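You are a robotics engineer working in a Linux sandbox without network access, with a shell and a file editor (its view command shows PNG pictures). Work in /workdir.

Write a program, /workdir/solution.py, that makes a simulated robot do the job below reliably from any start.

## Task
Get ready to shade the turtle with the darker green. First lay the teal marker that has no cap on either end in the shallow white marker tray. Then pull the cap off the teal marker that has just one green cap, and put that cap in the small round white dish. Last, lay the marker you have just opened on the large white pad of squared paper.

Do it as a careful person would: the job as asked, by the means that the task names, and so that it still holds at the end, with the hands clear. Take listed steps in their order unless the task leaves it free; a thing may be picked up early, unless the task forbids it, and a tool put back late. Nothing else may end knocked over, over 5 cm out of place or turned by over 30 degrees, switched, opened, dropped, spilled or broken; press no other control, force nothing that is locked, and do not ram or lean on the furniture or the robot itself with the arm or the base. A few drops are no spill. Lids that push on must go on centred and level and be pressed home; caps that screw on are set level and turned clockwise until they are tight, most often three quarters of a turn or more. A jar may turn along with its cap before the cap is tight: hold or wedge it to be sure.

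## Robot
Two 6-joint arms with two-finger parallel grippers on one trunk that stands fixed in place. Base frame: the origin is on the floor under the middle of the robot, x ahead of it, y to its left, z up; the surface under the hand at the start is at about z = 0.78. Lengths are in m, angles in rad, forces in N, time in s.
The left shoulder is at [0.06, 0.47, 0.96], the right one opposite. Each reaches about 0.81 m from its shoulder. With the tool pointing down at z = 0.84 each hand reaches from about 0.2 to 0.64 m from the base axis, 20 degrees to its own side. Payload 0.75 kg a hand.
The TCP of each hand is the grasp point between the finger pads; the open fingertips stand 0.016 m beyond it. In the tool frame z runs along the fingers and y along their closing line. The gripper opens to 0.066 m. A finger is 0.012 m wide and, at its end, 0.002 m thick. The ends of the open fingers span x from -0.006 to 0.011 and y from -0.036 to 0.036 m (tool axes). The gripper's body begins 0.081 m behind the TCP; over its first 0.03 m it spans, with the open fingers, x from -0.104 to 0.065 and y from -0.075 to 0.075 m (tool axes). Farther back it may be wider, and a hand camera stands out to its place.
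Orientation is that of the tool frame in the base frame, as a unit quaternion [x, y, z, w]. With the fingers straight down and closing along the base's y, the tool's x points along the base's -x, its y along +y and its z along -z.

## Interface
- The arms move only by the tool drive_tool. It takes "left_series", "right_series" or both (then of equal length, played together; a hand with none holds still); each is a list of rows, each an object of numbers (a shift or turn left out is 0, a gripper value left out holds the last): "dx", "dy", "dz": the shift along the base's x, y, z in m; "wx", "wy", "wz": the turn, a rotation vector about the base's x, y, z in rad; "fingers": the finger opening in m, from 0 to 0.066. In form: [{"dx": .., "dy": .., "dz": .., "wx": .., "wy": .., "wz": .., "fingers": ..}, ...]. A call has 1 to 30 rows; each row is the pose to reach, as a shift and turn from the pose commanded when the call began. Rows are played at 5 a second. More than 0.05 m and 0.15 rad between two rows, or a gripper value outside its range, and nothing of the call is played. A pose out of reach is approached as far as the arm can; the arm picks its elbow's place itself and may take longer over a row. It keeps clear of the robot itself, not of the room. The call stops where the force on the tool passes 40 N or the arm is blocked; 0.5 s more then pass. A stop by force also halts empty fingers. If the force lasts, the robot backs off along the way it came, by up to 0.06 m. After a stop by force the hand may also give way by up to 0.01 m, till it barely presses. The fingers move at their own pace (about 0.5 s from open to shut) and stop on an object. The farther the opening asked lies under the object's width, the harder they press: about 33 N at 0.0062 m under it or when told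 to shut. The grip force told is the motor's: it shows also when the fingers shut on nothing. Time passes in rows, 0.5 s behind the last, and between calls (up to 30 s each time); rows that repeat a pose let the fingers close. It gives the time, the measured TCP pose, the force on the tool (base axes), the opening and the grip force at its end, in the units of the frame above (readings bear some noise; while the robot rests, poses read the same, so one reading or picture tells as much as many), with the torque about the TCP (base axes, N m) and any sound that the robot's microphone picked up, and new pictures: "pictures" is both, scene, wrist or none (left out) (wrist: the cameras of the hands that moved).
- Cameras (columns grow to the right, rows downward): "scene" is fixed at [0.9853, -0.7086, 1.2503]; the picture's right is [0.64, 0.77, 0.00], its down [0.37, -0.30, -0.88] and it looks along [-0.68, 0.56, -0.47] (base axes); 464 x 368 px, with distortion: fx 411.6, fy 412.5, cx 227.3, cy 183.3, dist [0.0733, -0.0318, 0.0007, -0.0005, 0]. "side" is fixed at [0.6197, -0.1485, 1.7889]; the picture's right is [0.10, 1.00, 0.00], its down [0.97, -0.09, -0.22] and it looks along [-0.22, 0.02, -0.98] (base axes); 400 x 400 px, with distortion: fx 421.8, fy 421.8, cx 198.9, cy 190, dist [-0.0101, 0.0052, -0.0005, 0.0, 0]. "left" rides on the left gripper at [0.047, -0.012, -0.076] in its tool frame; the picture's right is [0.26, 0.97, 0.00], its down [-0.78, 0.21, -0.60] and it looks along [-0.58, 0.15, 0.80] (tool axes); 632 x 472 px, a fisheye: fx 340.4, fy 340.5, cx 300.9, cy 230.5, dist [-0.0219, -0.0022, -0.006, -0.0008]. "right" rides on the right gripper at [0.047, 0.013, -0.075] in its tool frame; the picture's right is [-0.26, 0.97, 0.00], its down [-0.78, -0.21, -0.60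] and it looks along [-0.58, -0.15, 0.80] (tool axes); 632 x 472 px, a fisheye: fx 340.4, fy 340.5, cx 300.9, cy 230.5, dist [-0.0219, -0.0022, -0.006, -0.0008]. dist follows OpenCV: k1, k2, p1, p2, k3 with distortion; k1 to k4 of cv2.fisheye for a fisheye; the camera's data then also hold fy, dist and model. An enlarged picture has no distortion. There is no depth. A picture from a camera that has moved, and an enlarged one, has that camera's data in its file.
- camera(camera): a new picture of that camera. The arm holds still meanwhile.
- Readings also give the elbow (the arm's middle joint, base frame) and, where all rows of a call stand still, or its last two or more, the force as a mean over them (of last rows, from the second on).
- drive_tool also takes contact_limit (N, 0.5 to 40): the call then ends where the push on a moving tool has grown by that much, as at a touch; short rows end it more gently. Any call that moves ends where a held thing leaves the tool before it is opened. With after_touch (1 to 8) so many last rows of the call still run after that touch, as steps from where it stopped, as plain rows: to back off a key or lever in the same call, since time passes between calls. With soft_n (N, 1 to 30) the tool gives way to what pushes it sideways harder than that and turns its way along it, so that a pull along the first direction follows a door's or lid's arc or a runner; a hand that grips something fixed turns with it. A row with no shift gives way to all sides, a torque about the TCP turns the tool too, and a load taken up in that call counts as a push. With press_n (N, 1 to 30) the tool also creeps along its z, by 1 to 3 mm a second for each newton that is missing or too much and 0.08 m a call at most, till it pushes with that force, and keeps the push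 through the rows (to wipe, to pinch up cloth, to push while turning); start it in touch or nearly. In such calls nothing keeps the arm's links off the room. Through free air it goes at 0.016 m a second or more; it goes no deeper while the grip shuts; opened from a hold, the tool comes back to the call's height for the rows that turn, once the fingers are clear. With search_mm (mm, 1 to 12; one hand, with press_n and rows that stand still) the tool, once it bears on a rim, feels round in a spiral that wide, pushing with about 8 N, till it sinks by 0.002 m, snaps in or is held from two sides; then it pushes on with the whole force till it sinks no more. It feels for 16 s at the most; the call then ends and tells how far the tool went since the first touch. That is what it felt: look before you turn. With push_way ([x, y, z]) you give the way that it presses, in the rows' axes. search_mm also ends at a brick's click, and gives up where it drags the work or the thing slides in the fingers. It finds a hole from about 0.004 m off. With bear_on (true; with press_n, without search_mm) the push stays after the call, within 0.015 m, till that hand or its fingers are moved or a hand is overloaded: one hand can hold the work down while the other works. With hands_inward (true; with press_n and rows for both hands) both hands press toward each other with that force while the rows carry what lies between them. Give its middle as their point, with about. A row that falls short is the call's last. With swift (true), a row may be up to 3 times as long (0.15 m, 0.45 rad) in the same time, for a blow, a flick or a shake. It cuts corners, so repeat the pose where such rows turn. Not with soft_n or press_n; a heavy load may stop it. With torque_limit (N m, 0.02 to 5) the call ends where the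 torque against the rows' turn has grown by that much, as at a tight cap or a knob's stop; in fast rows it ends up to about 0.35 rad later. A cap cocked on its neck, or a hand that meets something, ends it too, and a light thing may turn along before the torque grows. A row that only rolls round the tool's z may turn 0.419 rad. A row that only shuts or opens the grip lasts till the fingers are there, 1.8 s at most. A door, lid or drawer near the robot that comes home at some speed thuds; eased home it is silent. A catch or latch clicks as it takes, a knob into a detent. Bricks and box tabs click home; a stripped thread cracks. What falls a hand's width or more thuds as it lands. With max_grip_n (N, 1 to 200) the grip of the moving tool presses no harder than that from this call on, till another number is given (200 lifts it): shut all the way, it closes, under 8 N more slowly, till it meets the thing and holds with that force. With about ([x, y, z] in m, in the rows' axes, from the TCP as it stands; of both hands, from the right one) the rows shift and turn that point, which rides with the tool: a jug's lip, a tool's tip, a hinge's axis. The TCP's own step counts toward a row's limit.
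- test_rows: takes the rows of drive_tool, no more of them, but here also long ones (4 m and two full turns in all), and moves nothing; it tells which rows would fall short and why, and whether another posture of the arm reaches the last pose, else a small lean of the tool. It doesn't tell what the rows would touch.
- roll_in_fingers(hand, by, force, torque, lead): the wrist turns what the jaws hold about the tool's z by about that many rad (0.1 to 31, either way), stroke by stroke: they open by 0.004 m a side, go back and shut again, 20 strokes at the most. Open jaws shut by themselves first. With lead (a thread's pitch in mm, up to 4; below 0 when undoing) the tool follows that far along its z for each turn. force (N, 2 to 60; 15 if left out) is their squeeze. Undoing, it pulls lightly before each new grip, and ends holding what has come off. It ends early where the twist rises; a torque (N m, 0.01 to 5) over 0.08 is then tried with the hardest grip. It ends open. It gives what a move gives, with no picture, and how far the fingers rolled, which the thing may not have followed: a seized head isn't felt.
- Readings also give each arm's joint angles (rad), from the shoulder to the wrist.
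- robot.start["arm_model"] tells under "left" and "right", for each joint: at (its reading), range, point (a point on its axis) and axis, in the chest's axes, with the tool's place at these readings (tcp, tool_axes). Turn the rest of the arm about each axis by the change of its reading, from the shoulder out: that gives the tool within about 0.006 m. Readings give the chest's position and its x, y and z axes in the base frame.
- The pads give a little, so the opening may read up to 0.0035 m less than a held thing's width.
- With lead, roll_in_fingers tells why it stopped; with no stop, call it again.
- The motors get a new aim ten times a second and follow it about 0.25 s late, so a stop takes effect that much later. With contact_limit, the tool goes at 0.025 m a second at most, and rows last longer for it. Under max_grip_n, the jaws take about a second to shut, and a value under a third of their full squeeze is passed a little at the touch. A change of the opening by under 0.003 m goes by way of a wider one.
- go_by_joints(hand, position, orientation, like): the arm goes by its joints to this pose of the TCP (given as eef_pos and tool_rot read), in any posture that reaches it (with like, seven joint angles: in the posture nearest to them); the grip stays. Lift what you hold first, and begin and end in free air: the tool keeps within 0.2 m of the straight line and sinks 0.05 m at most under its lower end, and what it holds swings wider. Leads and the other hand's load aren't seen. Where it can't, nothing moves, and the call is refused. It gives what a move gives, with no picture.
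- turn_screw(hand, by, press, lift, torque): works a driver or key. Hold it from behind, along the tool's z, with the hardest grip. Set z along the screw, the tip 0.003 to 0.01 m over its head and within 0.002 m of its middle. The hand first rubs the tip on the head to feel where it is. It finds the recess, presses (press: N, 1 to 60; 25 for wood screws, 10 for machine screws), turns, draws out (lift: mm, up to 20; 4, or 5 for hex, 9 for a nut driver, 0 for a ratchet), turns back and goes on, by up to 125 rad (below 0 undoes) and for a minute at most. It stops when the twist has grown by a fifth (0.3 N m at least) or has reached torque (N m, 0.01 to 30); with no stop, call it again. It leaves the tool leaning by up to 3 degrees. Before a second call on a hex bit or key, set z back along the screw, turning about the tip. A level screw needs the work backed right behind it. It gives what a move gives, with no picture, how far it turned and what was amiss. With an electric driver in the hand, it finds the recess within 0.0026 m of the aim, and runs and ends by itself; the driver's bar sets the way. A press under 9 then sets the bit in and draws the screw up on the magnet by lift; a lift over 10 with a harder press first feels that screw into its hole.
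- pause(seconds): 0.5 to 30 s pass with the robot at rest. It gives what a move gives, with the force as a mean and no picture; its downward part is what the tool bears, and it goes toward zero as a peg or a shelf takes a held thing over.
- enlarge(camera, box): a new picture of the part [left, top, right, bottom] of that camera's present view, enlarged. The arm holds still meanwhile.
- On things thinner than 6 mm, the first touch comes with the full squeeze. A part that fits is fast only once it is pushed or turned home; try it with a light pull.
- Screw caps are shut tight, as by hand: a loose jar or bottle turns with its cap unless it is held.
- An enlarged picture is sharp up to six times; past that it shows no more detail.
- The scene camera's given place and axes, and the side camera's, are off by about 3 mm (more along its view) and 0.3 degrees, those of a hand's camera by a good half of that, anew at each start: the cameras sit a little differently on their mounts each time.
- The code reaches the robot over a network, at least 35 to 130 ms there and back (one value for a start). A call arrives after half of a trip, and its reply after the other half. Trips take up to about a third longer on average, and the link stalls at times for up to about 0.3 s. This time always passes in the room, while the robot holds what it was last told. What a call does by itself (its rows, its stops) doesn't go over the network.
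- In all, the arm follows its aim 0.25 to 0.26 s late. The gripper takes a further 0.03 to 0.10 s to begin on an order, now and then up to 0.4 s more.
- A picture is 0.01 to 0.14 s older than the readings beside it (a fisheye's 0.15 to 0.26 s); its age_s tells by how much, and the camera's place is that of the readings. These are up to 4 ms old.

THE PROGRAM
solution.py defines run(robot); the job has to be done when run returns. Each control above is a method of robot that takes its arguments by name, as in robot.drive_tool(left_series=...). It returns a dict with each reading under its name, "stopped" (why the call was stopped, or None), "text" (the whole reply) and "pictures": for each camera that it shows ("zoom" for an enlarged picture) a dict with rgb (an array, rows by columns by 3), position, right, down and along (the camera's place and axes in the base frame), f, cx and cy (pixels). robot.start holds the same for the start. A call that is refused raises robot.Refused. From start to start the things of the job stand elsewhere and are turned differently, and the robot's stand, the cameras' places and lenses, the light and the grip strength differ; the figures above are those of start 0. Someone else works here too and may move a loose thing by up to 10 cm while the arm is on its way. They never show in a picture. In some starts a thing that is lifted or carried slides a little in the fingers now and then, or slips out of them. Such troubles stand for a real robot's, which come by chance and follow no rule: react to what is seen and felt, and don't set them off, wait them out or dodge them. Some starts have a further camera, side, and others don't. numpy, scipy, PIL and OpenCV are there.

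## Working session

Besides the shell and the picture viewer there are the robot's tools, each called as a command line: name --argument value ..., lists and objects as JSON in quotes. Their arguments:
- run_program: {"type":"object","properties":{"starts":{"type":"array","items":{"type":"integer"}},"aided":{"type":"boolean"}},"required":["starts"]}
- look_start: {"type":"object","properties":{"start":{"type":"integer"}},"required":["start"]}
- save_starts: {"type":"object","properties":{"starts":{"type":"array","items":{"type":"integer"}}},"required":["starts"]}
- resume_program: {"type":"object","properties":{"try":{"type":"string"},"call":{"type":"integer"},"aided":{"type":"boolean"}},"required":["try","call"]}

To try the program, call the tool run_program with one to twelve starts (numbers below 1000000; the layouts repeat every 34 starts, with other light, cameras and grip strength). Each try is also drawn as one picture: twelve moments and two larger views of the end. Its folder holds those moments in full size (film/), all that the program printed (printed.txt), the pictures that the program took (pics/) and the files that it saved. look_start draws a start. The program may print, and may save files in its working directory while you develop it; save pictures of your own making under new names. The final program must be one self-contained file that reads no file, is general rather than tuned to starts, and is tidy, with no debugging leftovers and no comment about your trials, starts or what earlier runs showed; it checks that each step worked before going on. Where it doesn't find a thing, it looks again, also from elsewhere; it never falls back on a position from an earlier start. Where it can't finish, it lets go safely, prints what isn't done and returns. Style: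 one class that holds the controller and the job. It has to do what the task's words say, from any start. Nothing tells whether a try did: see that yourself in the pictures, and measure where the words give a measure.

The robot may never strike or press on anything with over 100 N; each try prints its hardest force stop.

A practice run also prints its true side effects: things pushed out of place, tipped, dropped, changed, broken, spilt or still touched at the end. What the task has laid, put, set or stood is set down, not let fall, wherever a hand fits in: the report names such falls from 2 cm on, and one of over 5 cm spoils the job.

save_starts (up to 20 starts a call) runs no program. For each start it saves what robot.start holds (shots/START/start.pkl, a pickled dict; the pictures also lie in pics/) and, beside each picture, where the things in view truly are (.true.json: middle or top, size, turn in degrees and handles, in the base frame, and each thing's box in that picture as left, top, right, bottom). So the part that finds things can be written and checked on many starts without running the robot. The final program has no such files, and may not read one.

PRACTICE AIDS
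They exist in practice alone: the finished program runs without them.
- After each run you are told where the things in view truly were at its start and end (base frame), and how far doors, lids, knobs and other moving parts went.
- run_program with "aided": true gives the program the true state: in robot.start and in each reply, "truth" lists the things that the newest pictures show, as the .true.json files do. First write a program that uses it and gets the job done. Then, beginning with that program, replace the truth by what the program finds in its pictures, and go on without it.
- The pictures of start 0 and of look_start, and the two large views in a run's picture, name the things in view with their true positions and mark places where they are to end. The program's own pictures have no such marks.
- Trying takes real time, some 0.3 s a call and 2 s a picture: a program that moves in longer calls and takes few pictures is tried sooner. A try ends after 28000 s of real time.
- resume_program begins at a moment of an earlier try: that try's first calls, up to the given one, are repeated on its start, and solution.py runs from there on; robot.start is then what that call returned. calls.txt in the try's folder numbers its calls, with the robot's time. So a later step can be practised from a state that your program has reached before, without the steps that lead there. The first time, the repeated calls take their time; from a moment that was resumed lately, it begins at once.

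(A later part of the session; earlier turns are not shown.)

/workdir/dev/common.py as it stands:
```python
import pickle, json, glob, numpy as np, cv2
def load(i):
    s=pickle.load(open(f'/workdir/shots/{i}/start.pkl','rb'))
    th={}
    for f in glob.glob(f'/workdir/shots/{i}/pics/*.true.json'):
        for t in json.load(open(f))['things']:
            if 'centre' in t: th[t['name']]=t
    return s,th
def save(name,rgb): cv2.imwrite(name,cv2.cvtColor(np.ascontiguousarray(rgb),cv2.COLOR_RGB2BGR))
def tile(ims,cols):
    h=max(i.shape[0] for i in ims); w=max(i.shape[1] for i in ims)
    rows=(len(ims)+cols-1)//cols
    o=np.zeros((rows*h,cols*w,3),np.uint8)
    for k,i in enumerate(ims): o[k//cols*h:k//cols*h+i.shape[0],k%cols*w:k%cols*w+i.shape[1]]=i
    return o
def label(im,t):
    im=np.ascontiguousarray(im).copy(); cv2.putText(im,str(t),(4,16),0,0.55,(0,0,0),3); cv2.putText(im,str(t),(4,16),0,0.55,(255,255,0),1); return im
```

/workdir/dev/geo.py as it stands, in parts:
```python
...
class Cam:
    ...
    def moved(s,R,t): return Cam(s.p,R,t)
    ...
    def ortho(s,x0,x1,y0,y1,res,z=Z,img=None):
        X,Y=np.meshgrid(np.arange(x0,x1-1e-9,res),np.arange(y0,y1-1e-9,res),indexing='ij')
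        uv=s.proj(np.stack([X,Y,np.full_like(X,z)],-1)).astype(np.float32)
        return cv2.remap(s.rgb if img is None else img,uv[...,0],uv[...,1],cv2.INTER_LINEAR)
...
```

View /workdir/dev/w1.png

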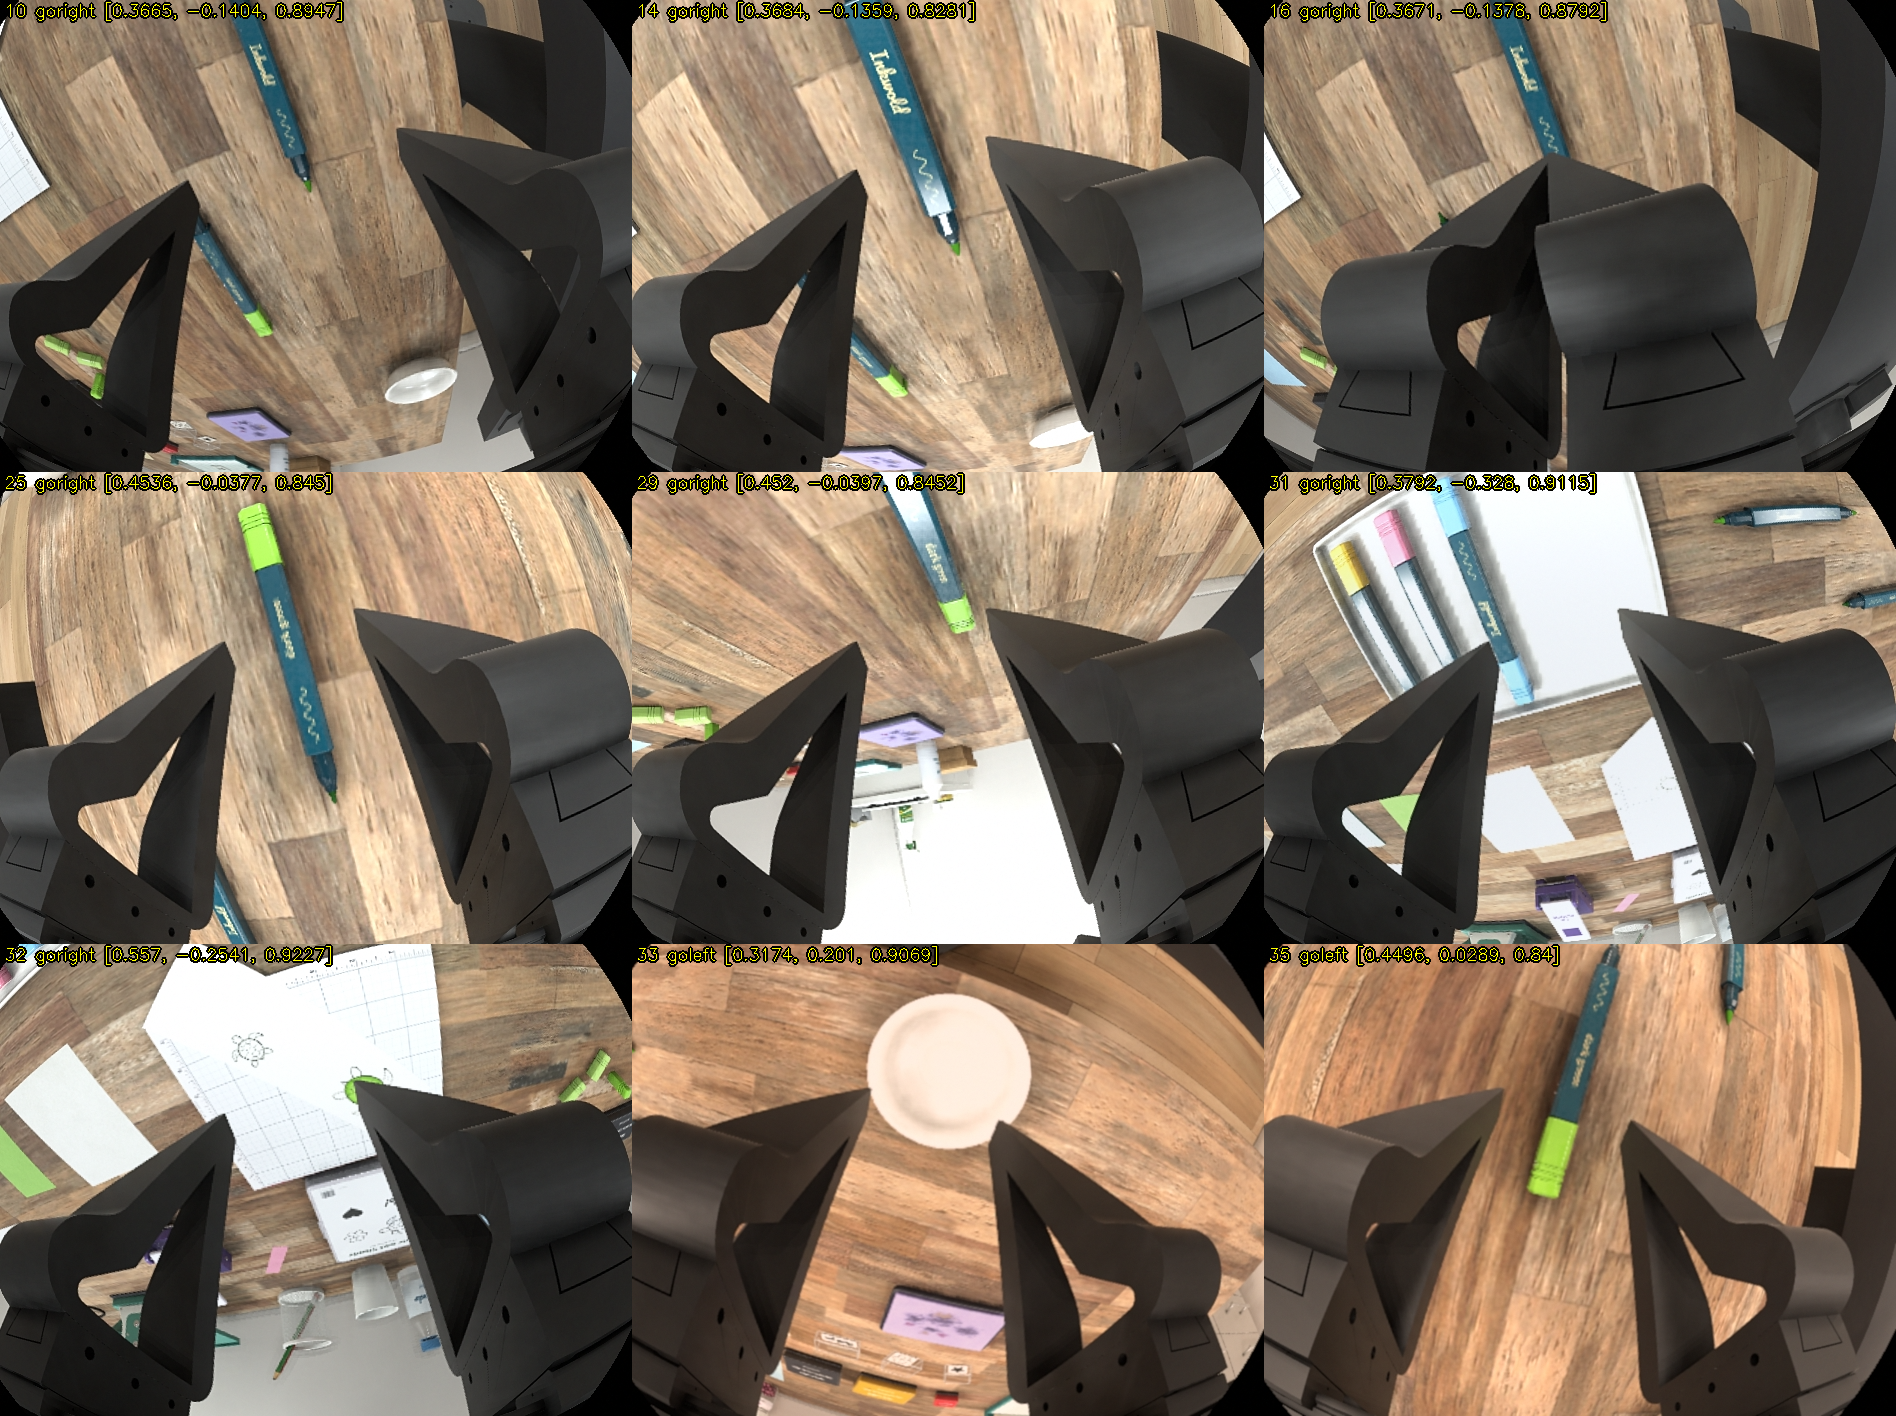

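```bash
cd /workdir/dev; cat > reg.py <<'E'
from geo import *
X0,X1,Y0,Y1,RES=0.16,0.80,-0.70,0.44,0.001
def valid(cam):
    g=cv2.GaussianBlur(cam.rgb,(0,0),1.5).astype(np.float32)
    r,b=g[...,0],g[...,2]
    m=(r>70)&(r>b*1.05)
    return m
def band(gray,m,s1=1.0,s2=6):
    m=m.astype(np.float32); g=np.log(gray.astype(np.float32)+12)*m
    a=cv2.GaussianBlur(g,(0,0),s1)/(cv2.GaussianBlur(m,(0,0),s1)+1e-4)
    b=cv2.GaussianBlur(g,(0,0),s2)/(cv2.GaussianBlur(m,(0,0),s2)+1e-4)
    return (a-b)*m
def orth(cam):
    gray=cv2.cvtColor(cam.rgb,cv2.COLOR_RGB2GRAY); m=valid(cam).astype(np.uint8)*255
    m[:2]=0;m[-2:]=0;m[:,:2]=0;m[:,-2:]=0
    o=cam.ortho(X0,X1,Y0,Y1,RES,img=np.dstack([gray,m]))
    return o[...,0],o[...,1]>250
def register(cam,ref,refm,verbose=False):
    for search,half in ((35,20),(8,16),(3,14)):
        g,m=orth(cam); 
        X,Y=np.meshgrid(np.arange(g.shape[0])*RES+X0,np.arange(g.shape[1])*RES+Y0,indexing='ij')
        m&=np.hypot(X-cam.t[0],Y-cam.t[1])<2.0*(cam.t[2]-Z)
        b=band(g,m); cov=cv2.blur((m&refm).astype(np.float32),(2*half,2*half))
        A=[];B=[]; e=half+search
        for i in range(e,g.shape[0]-e,half):
            for j in range(e,g.shape[1]-e,half):
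                if cov[i,j]<0.85: continue
                s=cv2.matchTemplate(ref[i-e:i+e+1,j-e:j+e+1],b[i-half:i+half+1,j-half:j+half+1],cv2.TM_CCOEFF_NORMED)
                _,v,_,(u,w)=cv2.minMaxLoc(s)
                if v<0.35 or min(u,w)==0 or max(u,w)==2*search: continue
                du=0.5*(s[w,u-1]-s[w,u+1])/(s[w,u-1]-2*v+s[w,u+1]); dw=0.5*(s[w-1,u]-s[w+1,u])/(s[w-1,u]-2*v+s[w+1,u])
                A.append([X0+i*RES,Y0+j*RES,Z]); B.append([X0+(i+w+dw-search)*RES,Y0+(j+u+du-search)*RES,Z])
        if len(A)<8: return None,len(A),0
        A=np.array(A);B=np.array(B)
        H,inl=cv2.findHomography(A[:,:2],B[:,:2],cv2.RANSAC,0.003); inl=inl.ravel()>0
        rays=(A[inl]-cam.t)@cam.R; Bi=B[inl]
        def res(x):
            r=rays@(cv2.Rodrigues(x[:3])[0]@cam.R).T; t=cam.t+x[3:]
            return ((t+r*((Z-t[2])/r[:,2])[:,None]-Bi)[:,:2]*1000).ravel()
        o=least_squares(res,np.zeros(6),loss='soft_l1',f_scale=0.5,x_scale=0.01)
        cam=cam.moved(cv2.Rodrigues(o.x[:3])[0]@cam.R,cam.t+o.x[3:])
    return cam,(int(inl.sum()),len(A)),np.sqrt(np.mean(o.fun**2))
def mosaic(cams):
    acc=None
    for c in cams:
        g,m=orth(c); b=band(g,m); w=cv2.erode(m.astype(np.float32),np.ones((3,3)))*(c.f[0]/500)**4
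        acc=(b*w,w) if acc is None else (acc[0]+b*w,acc[1]+w)
    return (acc[0]/(acc[1]+1e-6)).astype(np.float32),acc[1]>0
E
python3 - <<'E'
from common import *; from reg import *
np.set_printoptions(precision=1,suppress=True,linewidth=200)
log=pickle.load(open('../runs/003_start0/log.pkl','rb'))
s=log[0][1]
zs=[Cam(r['pictures']['zoom']) for t,r in log[1:8]]
refs={'side':mosaic([Cam(s['pictures']['side']),zs[0],zs[1],zs[2],zs[5]]),'scene':mosaic([Cam(s['pictures']['scene']),zs[3],zs[6]])}
cv2.imwrite('ref.png',np.clip(128+np.vstack([refs['side'][0],refs['scene'][0]])*600,0,255).astype(np.uint8))
items=[('right',s),('left',s)]+[(t[2:],r) for t,r in log if t.startswith('go')]
for h,r in items:
    c=Cam(r['pictures'][h]); p=np.array(r[h+'_eef_pos']); R=Rot.from_quat(r[h+'_tool_rot']).as_matrix()
    out=f"{h[0]} {np.round(p*1000)} "
    for k,(ref,m) in refs.items():
        c2,n,e=register(c,ref,m)
        if c2 is None: out+=f'| {k} fail {n}'; continue
        dR=c2.R@c.R.T; p2=c2.t+dR@(p-c.t); w=np.degrees(cv2.Rodrigues(dR)[0].ravel())
        out+=f"| dp {(p2-p)*1000} w {w} {n} {e:.2f}"
        if k=='side': out+=f" tool {R.T@w}"
    print(out)
E
```

```text
r [ 298. -191. 1114.] | dp [-0.2  5.2  0.9] w [ 2.3  1.3 -0.8] (946, 948) 0.51 tool [-2.3  1.3  0.8]| dp [ 8.1  2.9 -1.1] w [ 2.4  1.3 -1. ] (901, 904) 0.66
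l [ 281.   72. 1060.] | dp [-9.   0.2  7.4] w [-4.3  4.8  0. ] (845, 846) 0.55 tool [4.3 4.8 0.1]| dp [ 1.5 -2.8  6.4] w [-4.3  5.  -0.1] (727, 729) 0.68
l [301. 249. 999.] | dp [-9.5 -5.3  5.8] w [-5.5  3.1  2.1] (592, 594) 0.50 tool [ 5.6  3.1 -2. ]| dp [ 1.6 -8.6  5.9] w [-5.5  3.5  2. ] (540, 541) 0.63
r [ 370. -200.  986.] | dp [1.1 4.6 1.3] w [ 2.6  0.9 -1.9] (615, 615) 0.47 tool [-2.5  0.9  1.9]| dp [ 9.   2.8 -0.2] w [ 2.6  1.  -2.2] (552, 554) 0.61
r [ 366. -140.  895.] | dp [-1.3  2.2  1.2] w [ 2.4  1.4 -2.3] (436, 436) 0.26 tool [-1.4 -2.4  2.3]| dp [ 6.6  0.4 -1. ] w [ 2.6  1.3 -2.6] (418, 418) 0.49
r [ 373. -131.  864.] | dp [-0.8  1.8  1.2] w [ 2.3  1.3 -2.5] (300, 300) 0.26 tool [-1.3 -2.3  2.6]| dp [ 7.2 -0.  -0.3] w [ 2.5  1.3 -2.8] (285, 285) 0.42
r [ 370. -136.  832.] | dp [-0.4  1.2  1.1] w [ 2.3  1.2 -2.8] (151, 151) 0.37 tool [-1.2 -2.3  2.8]| dp [ 7.5 -0.7  0.2] w [ 2.3  1.2 -3.1] (140, 140) 0.45
r [ 368. -136.  828.] | dp [-0.3  1.3  1. ] w [ 2.3  1.2 -2.8] (137, 137) 0.40 tool [-1.2 -2.3  2.8]| dp [ 7.5 -0.5  0.1] w [ 2.3  1.1 -3.1] (126, 126) 0.43
r [ 367. -138.  879.] | dp [-1.2  2.4  1. ] w [ 2.3  1.3 -2.5] (180, 180) 0.20 tool [-1.4 -2.4  2.4]| dp [ 6.8 -0.6  0.3] w [ 2.8  1.5 -2.5] (180, 180) 0.36
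r [ 370. -134.  899.] | dp [-0.5  3.2  0.9] w [ 2.4  1.2 -2.3] (265, 266) 0.36 tool [-2.5 -1.   2.3]| dp [ 7.3  1.1 -1. ] w [ 2.5  1.  -2.7] (277, 278) 0.47
r [ 370. -134.  914.] | dp [2.1 2.3 0.2] w [ 2.1  1.1 -2.2] (326, 327) 0.40 tool [-0.8  2.3  2.1]| dp [ 9.8 -0.1 -0.3] w [ 2.2  1.2 -2.3] (315, 315) 0.51
r [ 373. -132.  908.] | dp [ 1.3 -0.3  1.4] w [ 1.9  1.4 -1.4] (223, 223) 0.30 tool [2.3 0.7 1.4]| dp [ 9.2 -2.4 -0.1] w [ 1.8  1.6 -1.7] (228, 228) 0.48
r [448. -44. 875.] | dp [ 7.5 -2.9  4. ] w [ 2.   1.2 -2.7] (325, 325) 0.30 tool [-0.2  2.1  2.9]| dp [15.2 -4.8  2.8] w [ 1.7  1.2 -2.8] (319, 319) 0.48
r [454. -38. 845.] | dp [ 8.3 -3.3  4. ] w [ 2.   1.2 -2.8] (269, 269) 0.31 tool [-0.4  2.   3. ]| dp [16.  -5.3  3. ] w [ 1.7  1.2 -3. ] (260, 260) 0.38
r [ 419. -100.  898.] | dp [1.9 3.1 0.9] w [ 2.4  1.1 -1.9] (317, 317) 0.39 tool [-2.4  1.2  1.8]| dp [10.1  0.5 -0.1] w [ 2.4  1.2 -2.1] (278, 278) 0.53
r [448. -40. 896.] | dp [ 4.4 -1.8  5.8] w [ 2.5  1.4 -2.5] (316, 316) 0.23 tool [ 0.3 -2.6  2.8]| dp [12.6 -3.7  3.8] w [ 2.8  1.3 -2.6] (314, 314) 0.34
r [452. -40. 845.] | dp [ 5.6 -2.5  5.5] w [ 2.4  1.3 -2.9] (131, 131) 0.16 tool [ 0.6 -2.4  3.1]| dp [13.5 -4.6  4.6] w [ 2.6  1.2 -3. ] (124, 124) 0.27
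r [ 379. -328.  912.] | dp [2.8 4.7 1.3] w [ 2.6  0.1 -2.7] (258, 258) 0.52 tool [-2.7  0.1  2.7]| dp [9.8 3.6 0.2] w [ 2.7  0.2 -3. ] (259, 259) 0.57
r [ 557. -254.  923.] | dp [1.9 1.6 1.1] w [ 3.   0.2 -1.9] (236, 237) 0.45 tool [-2.4  0.2  2.7]| dp [ 8.1 -0.6  0.4] w [ 3.2  0.3 -2.1] (211, 211) 0.43
l [317. 201. 907.] | dp [-7.1 -2.9  6. ] w [-5.   3.   3.6] (327, 327) 0.41 tool [ 4.9  3.  -3.7]| dp [ 3.2 -6.2  5.9] w [-4.9  3.3  3.5] (319, 319) 0.56
l [416.  44. 891.] | dp [ 5.8  1.2 15.5] w [-5.1  2.1  3.6] (353, 353) 0.30 tool [-0.2  5.2 -4.2]| dp [15.1 -1.8 14.4] w [-5.1  2.5  3.4] (330, 330) 0.42
l [450.  29. 840.] | dp [ 7.8  2.7 15.9] w [-5.1  1.9  3.9] (272, 272) 0.32 tool [ 0.3  5.1 -4.4]| dp [16.4 -0.4 14.7] w [-5.1  2.2  3.8] (244, 244) 0.42
l [424.  97. 906.] | dp [-4.9 -0.5  7.8] w [-5.6  3.4  2. ] (494, 494) 0.42 tool [ 5.7  3.4 -1.6]| dp [ 4.6 -3.5  7.2] w [-5.6  3.7  1.8] (450, 450) 0.62
l [447.  32. 896.] | dp [ 9.8  7.3 14.5] w [-5.3  2.   3.5] (301, 301) 0.26 tool [-0.4 -5.4 -3.9]| dp [18.   4.  13.5] w [-5.4  2.1  3.4] (300, 300) 0.37
```

```bash
cd /workdir; cat > solution.py <<'E'
import pickle, numpy as np
from scipy.spatial.transform import Rotation as Rot
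import cv2
def tool(yaw,tilt):
    yaw,tilt=np.radians([yaw,tilt])
    x=np.array([np.cos(yaw),np.sin(yaw),0]); z=np.array([0,0,-1.]); y=np.cross(z,x)
    return np.array([x,y,z]).T@cv2.Rodrigues(np.array([0,tilt,0.]))[0]
def run(robot):
    rng=np.random.default_rng(1)
    s=robot.start; log=[]
    cmd={h:(np.array(s[h+'_eef_pos']),Rot.from_quat(s[h+'_tool_rot']).as_matrix()) for h in ('left','right')}
    def go(h,p,R,pic='none',step=0.03,hold=1):
        p=np.array(p); d=p-cmd[h][0]; w=Rot.from_matrix(R@cmd[h][1].T).as_rotvec()
        n=min(28,int(max(np.linalg.norm(d)/step,np.linalg.norm(w)/(4*step)))+1)
        rows=[dict(zip(['dx','dy','dz','wx','wy','wz'],map(float,np.r_[d,w]*(i+1)/n))) for i in range(n)]
        rows+=[dict(rows[-1])]*hold
        r=robot.drive_tool(**{h+'_series':rows},**({} if pic=='none' else {'pictures':pic})); cmd[h]=(p,R); log.append((h,p,R,n,r))
        if r['stopped']: print('stopped',r['stopped'])
    def zoom(P,size):
        p=s['pictures']['scene']; d=np.array(P)-p['position']; z=d@p['along']
        u=np.array([d@p['right']/z*p['f']+p['cx'],d@p['down']/z*p['f']+p['cy']]); h=size*p['f']/z/2; H,W=p['rgb'].shape[:2]
        return robot.enlarge(camera='scene',box=[int(max(0,u[0]-h)),int(max(0,u[1]-h*.8)),int(min(W,u[0]+h)),int(min(H,u[1]+h*.8))])
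    go('left',(0.3,0.35,1.05),tool(180,0),'wrist'); go('right',(0.3,-0.35,1.05),tool(180,0),'wrist')
    zs=[zoom((0.42,y,0.78),0.45) for y in (-0.33,-0.1,0.13)]
    for h,sg in (('right',-1),('left',1)):
        for p,yaw,tilt in [((0.38,0.28,0.93),180,0),((0.36,0.18,0.90),-135,10),((0.36,0.12,0.86),-90,20),((0.40,0.05,0.92),-90,30),((0.40,0.05,0.85),-90,30),((0.42,0.15,0.9),-150,0),((0.52,0.22,0.9),180,-15)]:
            p=np.array(p)*[1,sg,1]; R=tool(yaw*sg,tilt)
            go(h,p,R,'wrist')
            for k in range(6):
                a=[0.003,0.008,0.02][k%3]
                go(h,p+np.clip(rng.normal(size=3),-1.2,1.5)*a,Rot.from_rotvec(rng.normal(size=3)*a*2).as_matrix()@R,step=[0.03,0.008][k//3])
            r=robot.pause(seconds=3); log.append((h,cmd[h][0],cmd[h][1],0,r))
        go(h,(0.3,0.35*sg,1.05),tool(180,0))
    pickle.dump((s,zs,log),open('log.pkl','wb'))
E
```

```text
(no output)
```

run_program --starts '[2,7,13]'

```text
start 2: the program ran to its end; ended at 191 s after 119 calls; force stops 0; side effects: none; picture: runs/004_start2/film.png
truly, at the start (base frame, m): light green marker middle [0.32, -0.235, 0.786], turned 0.0 degrees; marker tray top [0.33, -0.47, 0.782], turned 90.0 degrees; dark green marker middle [0.4, -0.115, 0.787], turned 0.0 degrees; dark green brush tip cap middle [0.4, -0.068, 0.787], turned 0.0 degrees; bead dish top [0.257, 0.011, 0.787], turned -6.0 degrees; grid paper pad middle [0.533, -0.29, 0.782], turned -92.0 degrees; spray button middle [0.53, 0.325, 0.892], slid to -0.0 (shut 0.0, open 0.006); gift box lid middle [0.525, 0.49, 0.816], turned -84.0 degrees; gift box middle [0.525, 0.49, 0.8], turned -84.0 degrees; stamp cleaner spray middle [0.53, 0.325, 0.83], turned -90.0 degrees; sky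 blue marker middle [0.313, -0.472, 0.791], turned 89.0 degrees; sky blue brush tip cap middle [0.266, -0.471, 0.791], turned 89.0 degrees; sky blue fine tip cap middle [0.39, -0.473, 0.791], turned -91.0 degrees; marker tray middle [0.33, -0.47, 0.786], turned 90.0 degrees; pink marker middle [0.315, -0.511, 0.791], turned 90.0 degrees; pink brush tip cap middle [0.268, -0.511, 0.791], turned 90.0 degrees
truly, at the end (base frame, m): light green marker middle [0.32, -0.235, 0.786], turned 0.0 degrees; marker tray top [0.33, -0.47, 0.782], turned 90.0 degrees; dark green marker middle [0.4, -0.115, 0.787], turned 0.0 degrees; dark green brush tip cap middle [0.4, -0.068, 0.787], turned 0.0 degrees; bead dish top [0.257, 0.011, 0.787], turned -6.0 degrees; grid paper pad middle [0.533, -0.29, 0.782], turned -92.0 degrees; spray button middle [0.53, 0.325, 0.892], slid to -0.0 (shut 0.0, open 0.006); sky blue marker middle [0.313, -0.472, 0.791], turned 89.0 degrees; sky blue brush tip cap middle [0.266, -0.471, 0.791], turned 89.0 degrees; marker tray middle [0.33, -0.47, 0.786], turned 90.0 degrees; sky blue fine tip cap middle [0.39, -0.473, 0.791], turned -91.0 degrees; pink marker middle [0.315, -0.511, 0.791], turned 90.0 degrees; pink brush tip cap middle [0.268, -0.511, 0.791], turned 90.0 degrees; pink fine tip cap middle [0.392, -0.511, 0.791], turned -90.0 degrees; stamp cleaner spray middle [0.53, 0.325, 0.83], turned -90.0 degrees; yellow marker middle [0.317, -0.55, 0.791], turned 91.0 degrees
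truly, parts that move: spray button slides from 0 (shut) to 6 (open) mm: -0 at the start, -0 to -0 on the way, -0 at the end; turtle stamp case lid turns from 0 (shut) to 178 (open) degrees: -0 at the start, -0 to -0 on the way, -0 at the end

start 7: the program ran to its end; ended at 192 s after 119 calls; force stops 0; side effects: none; picture: runs/004_start7/film.png
truly, at the start (base frame, m): light green marker middle [0.37, -0.185, 0.786], turned 0.0 degrees; marker tray top [0.38, -0.42, 0.782], turned 90.0 degrees; dark green marker middle [0.45, -0.065, 0.787], turned 0.0 degrees; dark green brush tip cap middle [0.45, -0.018, 0.787], turned 0.0 degrees; bead dish top [0.357, 0.19, 0.787], turned 97.0 degrees; grid paper pad middle [0.629, -0.346, 0.782], turned 100.0 degrees; bead dish middle [0.357, 0.19, 0.797], turned 97.0 degrees; stamp scrubber middle [0.575, 0.24, 0.786], turned -88.0 degrees; sky blue brush tip cap middle [0.316, -0.421, 0.791], turned 89.0 degrees; light green fine tip cap middle [0.692, 0.003, 0.787], turned 61.0 degrees; sky blue marker middle [0.363, -0.422, 0.791], turned 89.0 degrees; marker tray middle [0.38, -0.42, 0.786], turned 90.0 degrees; pink brush tip cap middle [0.318, -0.461, 0.791], turned 90.0 degrees; dark green fine tip cap middle [0.72, 0.05, 0.797], turned -90.0 degrees; thanks stamp middle [0.695, 0.135, 0.789], turned -82.0 degrees; sky blue fine tip cap middle [0.44, -0.423, 0.791], turned -91.0 degrees
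truly, at the end (base frame, m): light green marker middle [0.37, -0.185, 0.786], turned 0.0 degrees; marker tray top [0.38, -0.42, 0.782], turned 90.0 degrees; dark green marker middle [0.45, -0.065, 0.787], turned 0.0 degrees; dark green brush tip cap middle [0.45, -0.018, 0.787], turned 0.0 degrees; bead dish top [0.357, 0.19, 0.787], turned 97.0 degrees; grid paper pad middle [0.629, -0.346, 0.782], turned 100.0 degrees; sky blue brush tip cap middle [0.316, -0.421, 0.791], turned 89.0 degrees; sky blue marker middle [0.363, -0.422, 0.791], turned 89.0 degrees; pink brush tip cap middle [0.318, -0.461, 0.791], turned 90.0 degrees; marker tray middle [0.38, -0.42, 0.786], turned 90.0 degrees; pink marker middle [0.365, -0.461, 0.791], turned 90.0 degrees; yellow brush tip cap middle [0.32, -0.501, 0.791], turned 91.0 degrees; sky blue fine tip cap middle [0.44, -0.423, 0.791], turned -91.0 degrees; bead dish middle [0.357, 0.19, 0.797], turned 97.0 degrees; yellow marker middle [0.367, -0.5, 0.791], turned 91.0 degrees; pink fine tip cap middle [0.442, -0.461, 0.791], turned -90.0 degrees
truly, parts that move: spray button slides from 0 (shut) to 6 (open) mm: -0 at the start, -0 to -0 on the way, -0 at the end

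start 13: the program ran to its end; ended at 192 s after 119 calls; force stops 0; side effects: none; picture: runs/004_start13/film.png
truly, at the start (base frame, m): light green marker middle [0.32, -0.185, 0.786], turned 0.0 degrees; marker tray top [0.33, -0.42, 0.782], turned 90.0 degrees; dark green marker middle [0.4, -0.065, 0.787], turned 0.0 degrees; dark green brush tip cap middle [0.4, -0.018, 0.787], turned 0.0 degrees; bead dish top [0.296, 0.154, 0.787], turned 108.0 degrees; grid paper pad middle [0.583, -0.33, 0.782], turned 115.0 degrees; bead dish middle [0.296, 0.154, 0.797], turned 108.0 degrees; sky blue fine tip cap middle [0.39, -0.423, 0.791], turned -91.0 degrees; sky blue marker middle [0.313, -0.422, 0.791], turned 89.0 degrees; marker tray middle [0.33, -0.42, 0.786], turned 90.0 degrees; sky blue brush tip cap middle [0.266, -0.421, 0.791], turned 89.0 degrees; pink fine tip cap middle [0.392, -0.461, 0.791], turned -90.0 degrees; pink marker middle [0.315, -0.461, 0.791], turned 90.0 degrees; pink brush tip cap middle [0.268, -0.461, 0.791], turned 90.0 degrees; yellow fine tip cap middle [0.394, -0.499, 0.791], turned -89.0 degrees; yellow marker middle [0.317, -0.5, 0.791], turned 91.0 degrees
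truly, at the end (base frame, m): light green marker middle [0.32, -0.185, 0.786], turned 0.0 degrees; marker tray top [0.33, -0.42, 0.782], turned 90.0 degrees; dark green marker middle [0.4, -0.065, 0.787], turned 0.0 degrees; dark green brush tip cap middle [0.4, -0.018, 0.787], turned 0.0 degrees; bead dish top [0.296, 0.154, 0.787], turned 108.0 degrees; grid paper pad middle [0.583, -0.33, 0.782], turned 115.0 degrees; sky blue marker middle [0.313, -0.422, 0.791], turned 89.0 degrees; sky blue brush tip cap middle [0.266, -0.421, 0.791], turned 89.0 degrees; marker tray middle [0.33, -0.42, 0.786], turned 90.0 degrees; spray button middle [0.53, 0.375, 0.892], slid to -0.0 (shut 0.0, open 0.006); pink marker middle [0.315, -0.461, 0.791], turned 90.0 degrees; pink brush tip cap middle [0.268, -0.461, 0.791], turned 90.0 degrees; sky blue fine tip cap middle [0.39, -0.423, 0.791], turned -91.0 degrees; pink fine tip cap middle [0.392, -0.461, 0.791], turned -90.0 degrees; yellow marker middle [0.317, -0.5, 0.791], turned 91.0 degrees; yellow brush tip cap middle [0.27, -0.501, 0.791], turned 91.0 degrees
truly, parts that move: spray button slides from 0 (shut) to 6 (open) mm: -0 at the start, -0 to -0 on the way, -0 at the end; turtle stamp case lid turns from 0 (shut) to 178 (open) degrees: -0 at the start, -0 to -0 on the way, -0 at the end
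```

```bash
cd /workdir/dev; cat > lag.py <<'E'
from common import *; from reg import *
np.set_printoptions(precision=1,suppress=True,linewidth=220)
import sys
for st in (2,7,13):
    s,zs,log=pickle.load(open(f'../runs/004_start{st}/log.pkl','rb'))
    for h in ('right','left'):
        a=Arm(s['arm_model'][h]); q0=np.array(s[h+'_joint angles'])[a.idx]; qc0=q0.copy(); rows=[]
        for hh,p,R,n,r in log:
            if hh!=h: continue
            q=np.array(r[h+'_joint angles'])[a.idx]
            pm=np.array(r[h+'_eef_pos']); Rm=Rot.from_quat(r[h+'_tool_rot']).as_matrix()
            pf,Rf,J,_=a.fk(q,True)
            qm,_=a.ik(pm,Rm,q); qc,e=a.ik(p,R,q)
            tau=J.T@np.r_[r[h+'_wrist_force'],r[h+'_wrist_torque']]
            rows.append(np.r_[(qc-qm)*1000,(qm-q0)*1000,tau,(pf-pm)*1000,n,(pm-p)*1000]); q0=qm
        rows=np.array(rows)
        if st==2 and h=='right':
            for x in rows[:34]: print('lag',x[:6],'dq',x[6:12].round(0),'tau',x[12:18],x[21],x[22:])
        print(st,h,'fk err',np.abs(rows[:,18:21]).max(0))
        for j in range(6):
            up=rows[:,6+j]>4; dn=rows[:,6+j]<-4
            k=np.polyfit(rows[:,j]/1000,rows[:,12+j],1); 
            print('   j',j,'up %.1f+-%.1f dn %.1f+-%.1f'%(rows[up,j].mean(),rows[up,j].std(),rows[dn,j].mean(),rows[dn,j].std()),'k',k, 'res mrad %.1f'%(np.std(np.polyval(k,rows[:,j]/1000)-rows[:,12+j])/abs(k[0])*1000))
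E
python3 lag.py
```

```text
lag [ 1.  -9.3  5.   0.9 -7.3  2.9] dq [ 238.  -22.  258.   -3. -235.  238.] tau [-0.5 -0.2 -4.2 -0.3 -2.2 -0.1] 4.0 [ 0.6 -0.2 -1. ]
lag [ -0.9   9.8 -22.7   2.3   4.6   0.1] dq [  74.  407.  -35.   -1. -376.   75.] tau [-0.3  1.2  5.2 -0.   3.2  0. ] 6.0 [-5.2 -3.2 -2.6]
lag [ -0.5   9.9 -18.1   1.7   6.5  -1.9] dq [  6.  10. -22.  -4.  14.   7.] tau [0.  0.7 3.8 0.1 1.9 0. ] 1.0 [-3.5 -2.3 -1.3]
lag [  0.3 -10.3  -3.3   5.6   1.6  -4.7] dq [ 7.  1.  4.  5. -5.  1.] tau [-0.2 -0.9 -3.9 -0.2 -1.8  0. ] 1.0 [-0.3 -1.5 -4.7]
lag [ -4.8 -23.6   2.6   4.5  -2.8  -5. ] dq [ -8. -14.  77.  20. -60.  -1.] tau [ 0.5 -0.4 -5.3  0.2 -3.  -0. ] 1.0 [-1.2  0.4 -7.8]
lag [ -2.6  10.9 -19.1  -2.8   7.1  -1.4] dq [ -3.  -1. -58. -14.  55. -13.] tau [0.  1.2 4.8 0.1 2.3 0. ] 2.0 [-4.6 -1.  -1.2]
lag [ -5.1 -20.1  -1.3   5.1  -0.7  -2.8] dq [ -5.  -0.  29. -15.  -9.  -0.] tau [-0.2 -0.4 -5.2  0.  -2.9  0. ] 2.0 [-1.6  0.1 -7.5]
lag [ -6.8  12.1 -20.4   8.    1.4  -8.2] dq [-124.   55.  -75.   95.   -7. -184.] tau [ 0.6  1.2  5.2 -0.1  3.2  0. ] 6.0 [-6.  -1.4 -1. ]
lag [ -6.6  11.6 -17.9   6.8   2.   -9.6] dq [-0.  1. -3.  1. -1.  1.] tau [ 0.2  0.6  3.7 -0.1  2.4  0. ] 0.0 [-5.2 -0.9 -0.5]
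lag [-3.6  6.  -9.5 15.1 -9.2 -7.6] dq [ 280.  138. -113.   89.   13. 1050.] tau [ 0.3  1.1  5.3 -0.5  3.3 -0.1] 7.0 [-3.1 -4.  -0.4]
lag [ -6.1  -9.5   4.8  14.2  -7.5 -12.4] dq [  0.   0.   7.  -3. -14.   6.] tau [-0.6 -1.  -3.5  0.2 -1.7  0. ] 1.0 [-0.8 -0.5 -3. ]
lag [ -7.9 -10.9   2.7  18.4  -3.7 -15.6] dq [-10.   1.   8.   2.  -2.  -7.] tau [-0.4 -0.8 -2.4 -0.  -1.4 -0. ] 1.0 [-0.8 -0.6 -4.2]
lag [ -1.    4.  -16.6  10.5   3.7  -2.9] dq [  24.   77. -152.   -7.  106.   56.] tau [ 0.1  1.4  5.2 -0.4  2.8 -0. ] 1.0 [-2.4 -4.  -3. ]
lag [ -8.  -31.6   7.2  18.  -11.7 -16.8] dq [-17. -50. 123.  -1. -86. -49.] tau [-0.2 -0.2 -5.4  0.3 -3.4  0. ] 3.0 [ -2.1  -1.5 -11.5]
lag [-0.8  0.7 -8.3 12.1 -1.8 -2.2] dq [  9.  -1.   6.  -0. -16.   9.] tau [-0.4 -0.3 -0.3 -0.1  0.2 -0. ] 2.0 [-1.3 -3.5 -2.1]
lag [ -7.8   3.3  -7.9  19.   -8.6 -16.4] dq [  1.  68. -46.  49.   5. -14.] tau [ 1.   1.   5.  -0.2  2.9 -0. ] 3.0 [-3.7 -3.  -1.1]
lag [ -7.5   2.4  -5.2  18.   -8.7 -15.8] dq [-0.  1. -3.  1.  0. -1.] tau [ 1.2  0.7  3.9 -0.   2.3  0. ] 0.0 [-3.1 -2.4 -0.8]
lag [ -4.3 -29.1   8.9  31.3 -22.3 -25.9] dq [  62.   -4.  135.  123. -367.  707.] tau [-1.4  0.3 -4.7  0.  -2.9 -0.1] 7.0 [ -3.1  -4.3 -12.6]
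lag [ -2.3 -34.9  14.7  30.8 -27.4 -23.1] dq [ 6.  1.  1.  2. -6. 10.] tau [-1.1  0.6 -3.9  0.  -2.4 -0.1] 1.0 [ -2.3  -4.3 -13.8]
lag [ -4.9 -30.1   8.6  20.9 -19.5 -20.4] dq [ -1. -32.  29. -13. -24.  14.] tau [-0.6  0.  -4.9  0.5 -2.8  0.1] 1.0 [ -3.5  -2.6 -12.6]
lag [ -7.7   2.3  -5.8  30.5 -12.4 -27. ] dq [ -14.   93. -122.   24.   57.  -51.] tau [ 1.3  1.4  5.6 -0.4  2.9 -0.1] 2.0 [-4.1 -3.6 -2.2]
lag [ -2.6 -34.2  15.9  22.8 -25.9 -21.7] dq [  4. -48.  73.  -6. -17.  37.] tau [-1.2  0.3 -4.9  0.3 -3.   0.1] 3.0 [ -2.3  -2.9 -12.8]
lag [ -3.8 -27.3  17.7  34.6 -28.5 -39.1] dq [  6.  -1.  29.   6. -42. -31.] tau [-1.5 -0.3 -4.1  0.1 -2.3  0. ] 2.0 [-1.6 -3.  -9.6]
lag [ -3.8 -37.3   0.6  22.9 -20.8 -18.9] dq [ 39. -50. -17. -63.  23. 155.] tau [-0.2  4.6  3.7 -0.4  0.6  0. ] 5.0 [ -5.1  -5.6 -18.9]
lag [ -3.5 -35.5   3.4  22.2 -22.  -17.3] dq [-0. -2. -3.  1.  1. -2.] tau [-0.2  3.2  1.9 -0.2 -0.1  0.1] 0.0 [ -4.4  -5.  -17.2]
lag [-10.6  -5.4   0.6  34.5 -11.3 -33.5] dq [ -33.  108. -305.  165.  122. -133.] tau [ 1.7  1.6  5.6 -0.5  3.2 -0. ] 3.0 [-3.8 -1.5 -5.5]
lag [-10.1  -3.7   2.5  35.2 -14.  -39.9] dq [ -8.  11. -16.   3.   8.  -7.] tau [ 1.5  1.3  5.5 -0.6  3.3 -0. ] 1.0 [-3.6 -1.6 -4.1]
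lag [ -1.  -14.7  11.   24.2 -19.  -27. ] dq [ -1.   0.  25.  18. -31. -31.] tau [-1.1 -2.5 -3.9  0.3 -1.7 -0. ] 1.0 [-0.2 -2.4 -6.5]
lag [ -7.9  -2.3  -4.1  25.   -7.5 -24.2] dq [-99.  68. -47.  93.  86. -56.] tau [ 1.7  1.   5.5 -0.8  3.4 -0. ] 2.0 [-4.2 -1.7 -4.7]
lag [ -2.6 -39.6  11.9  22.7 -18.6 -23.4] dq [ 109.  -45.   36. -106.  -66.   87.] tau [-1.   0.6 -5.   0.6 -3.4  0.1] 6.0 [ -1.6  -2.5 -19.4]
lag [ -2.  -38.5   5.4  20.2 -12.7 -17.7] dq [  6.  -3.   2. -22.  -8.  32.] tau [-0.7  2.8 -0.4 -0.1 -1.5  0. ] 1.0 [ -1.8  -3.1 -20.6]
lag [ -6.1 -40.   18.8  37.7 -21.8 -34.4] dq [ -64.  -23.  130.  154.  -82. -213.] tau [-1.3 -0.  -5.   0.5 -3.  -0.1] 5.0 [ -2.5  -1.4 -17.8]
lag [ -5.6 -38.1  16.5  37.7 -21.1 -36.6] dq [-0. -2.  2. -0. -1.  2.] tau [-1.4  0.8 -3.5  0.2 -2.5 -0.1] 0.0 [ -2.6  -1.9 -17.5]
lag [  0.6  -2.6   0.1  26.1 -20.  -24. ] dq [ 46.  97. -55. -45. -55.  49.] tau [ 0.9  1.   5.  -0.5  3.1  0. ] 2.0 [-2.3 -4.6 -3.6]
2 right fk err [0.7 0.7 0.8]
   j 0 up -1.5+-1.7 dn -6.5+-2.2 k [-96.8  -0.3] res mrad 7.9
   j 1 up 3.1+-4.9 dn -30.4+-8.0 k [9.5 0.6] res mrad 146.9
   j 2 up 4.2+-8.4 dn -9.8+-8.6 k [-263.    -0.7] res mrad 13.8
   j 3 up 19.6+-11.8 dn 13.4+-10.2 k [-3.4  0. ] res mrad 91.2
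   j 4 up -3.8+-9.1 dn -9.6+-10.5 k [54.8  0.1] res mrad 48.9
   j 5 up -12.0+-11.2 dn -18.5+-13.2 k [0.6 0. ] res mrad 91.9
2 left fk err [0.6 0.5 0.8]
   j 0 up -1.9+-3.0 dn -7.9+-2.7 k [-20.5   0.2] res mrad 37.0
   j 1 up 3.8+-6.3 dn -27.7+-8.9 k [-5.5  0.3] res mrad 267.0
   j 2 up 6.4+-10.1 dn -3.7+-10.6 k [-162.     0.6] res mrad 23.6
   j 3 up 26.6+-11.3 dn 19.4+-12.7 k [-2.7  0. ] res mrad 106.4
   j 4 up -9.8+-13.3 dn -14.0+-12.8 k [-22.5  -0.1] res mrad 110.4
   j 5 up -17.3+-12.7 dn -22.0+-12.1 k [0.6 0. ] res mrad 77.2
7 right fk err [0.6 0.6 0.7]
   j 0 up 0.0+-3.7 dn -5.8+-5.0 k [-27.4  -0. ] res mrad 34.3
   j 1 up 13.4+-6.3 dn -25.6+-6.4 k [5.5 0.6] res mrad 219.5
   j 2 up -3.2+-7.2 dn -19.0+-10.2 k [-265.   -3.] res mrad 14.0
   j 3 up 19.4+-16.4 dn 16.2+-15.2 k [-2.1 -0. ] res mrad 139.5
   j 4 up 4.4+-9.2 dn -1.3+-7.0 k [99.5 -0.4] res mrad 27.5
   j 5 up -14.0+-15.1 dn -13.8+-17.4 k [0.5 0. ] res mrad 119.5
7 left fk err [0.6 0.7 0.9]
   j 0 up -1.0+-7.4 dn -4.9+-8.6 k [-32.8   0.2] res mrad 19.2
   j 1 up 28.1+-6.5 dn -10.0+-6.4 k [-3.8  0.3] res mrad 359.4
   j 2 up 3.5+-11.7 dn -10.8+-8.9 k [-185.8   -0.4] res mrad 19.4
   j 3 up 25.0+-29.9 dn 15.0+-30.7 k [-2.1  0. ] res mrad 139.2
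   j 4 up -6.6+-8.5 dn -16.3+-9.5 k [12.7  0.3] res mrad 207.3
   j 5 up -30.5+-29.6 dn -16.9+-31.5 k [0.8 0. ] res mrad 67.2
13 right fk err [0.8 0.6 0.9]
   j 0 up -3.4+-3.1 dn -7.6+-4.2 k [-70.4  -0.3] res mrad 11.9
   j 1 up 9.4+-7.1 dn -28.2+-7.8 k [5.9 0.5] res mrad 198.5
   j 2 up 4.0+-10.5 dn -11.3+-11.9 k [-187.    -0.8] res mrad 20.3
   j 3 up 25.4+-16.0 dn 21.1+-15.4 k [-2.7  0. ] res mrad 106.0
   j 4 up -0.4+-12.3 dn -8.0+-12.4 k [37.  -0.1] res mrad 72.6
   j 5 up -18.6+-16.5 dn -22.3+-18.0 k [0.4 0. ] res mrad 160.9
13 left fk err [0.7 0.7 1. ]
   j 0 up -0.3+-7.6 dn -2.4+-8.1 k [-32.7   0.2] res mrad 17.7
   j 1 up 27.7+-4.5 dn -9.5+-5.5 k [-12.7   0.5] res mrad 117.0
   j 2 up -0.8+-11.7 dn -16.0+-5.9 k [-237.    -1.8] res mrad 13.3
   j 3 up 21.7+-28.3 dn 15.0+-29.6 k [-1.1 -0.1] res mrad 247.8
   j 4 up -0.2+-7.3 dn -11.1+-6.9 k [65.7  0.5] res mrad 36.3
   j 5 up -20.6+-30.2 dn -16.1+-29.4 k [0.6 0. ] res mrad 74.4
```

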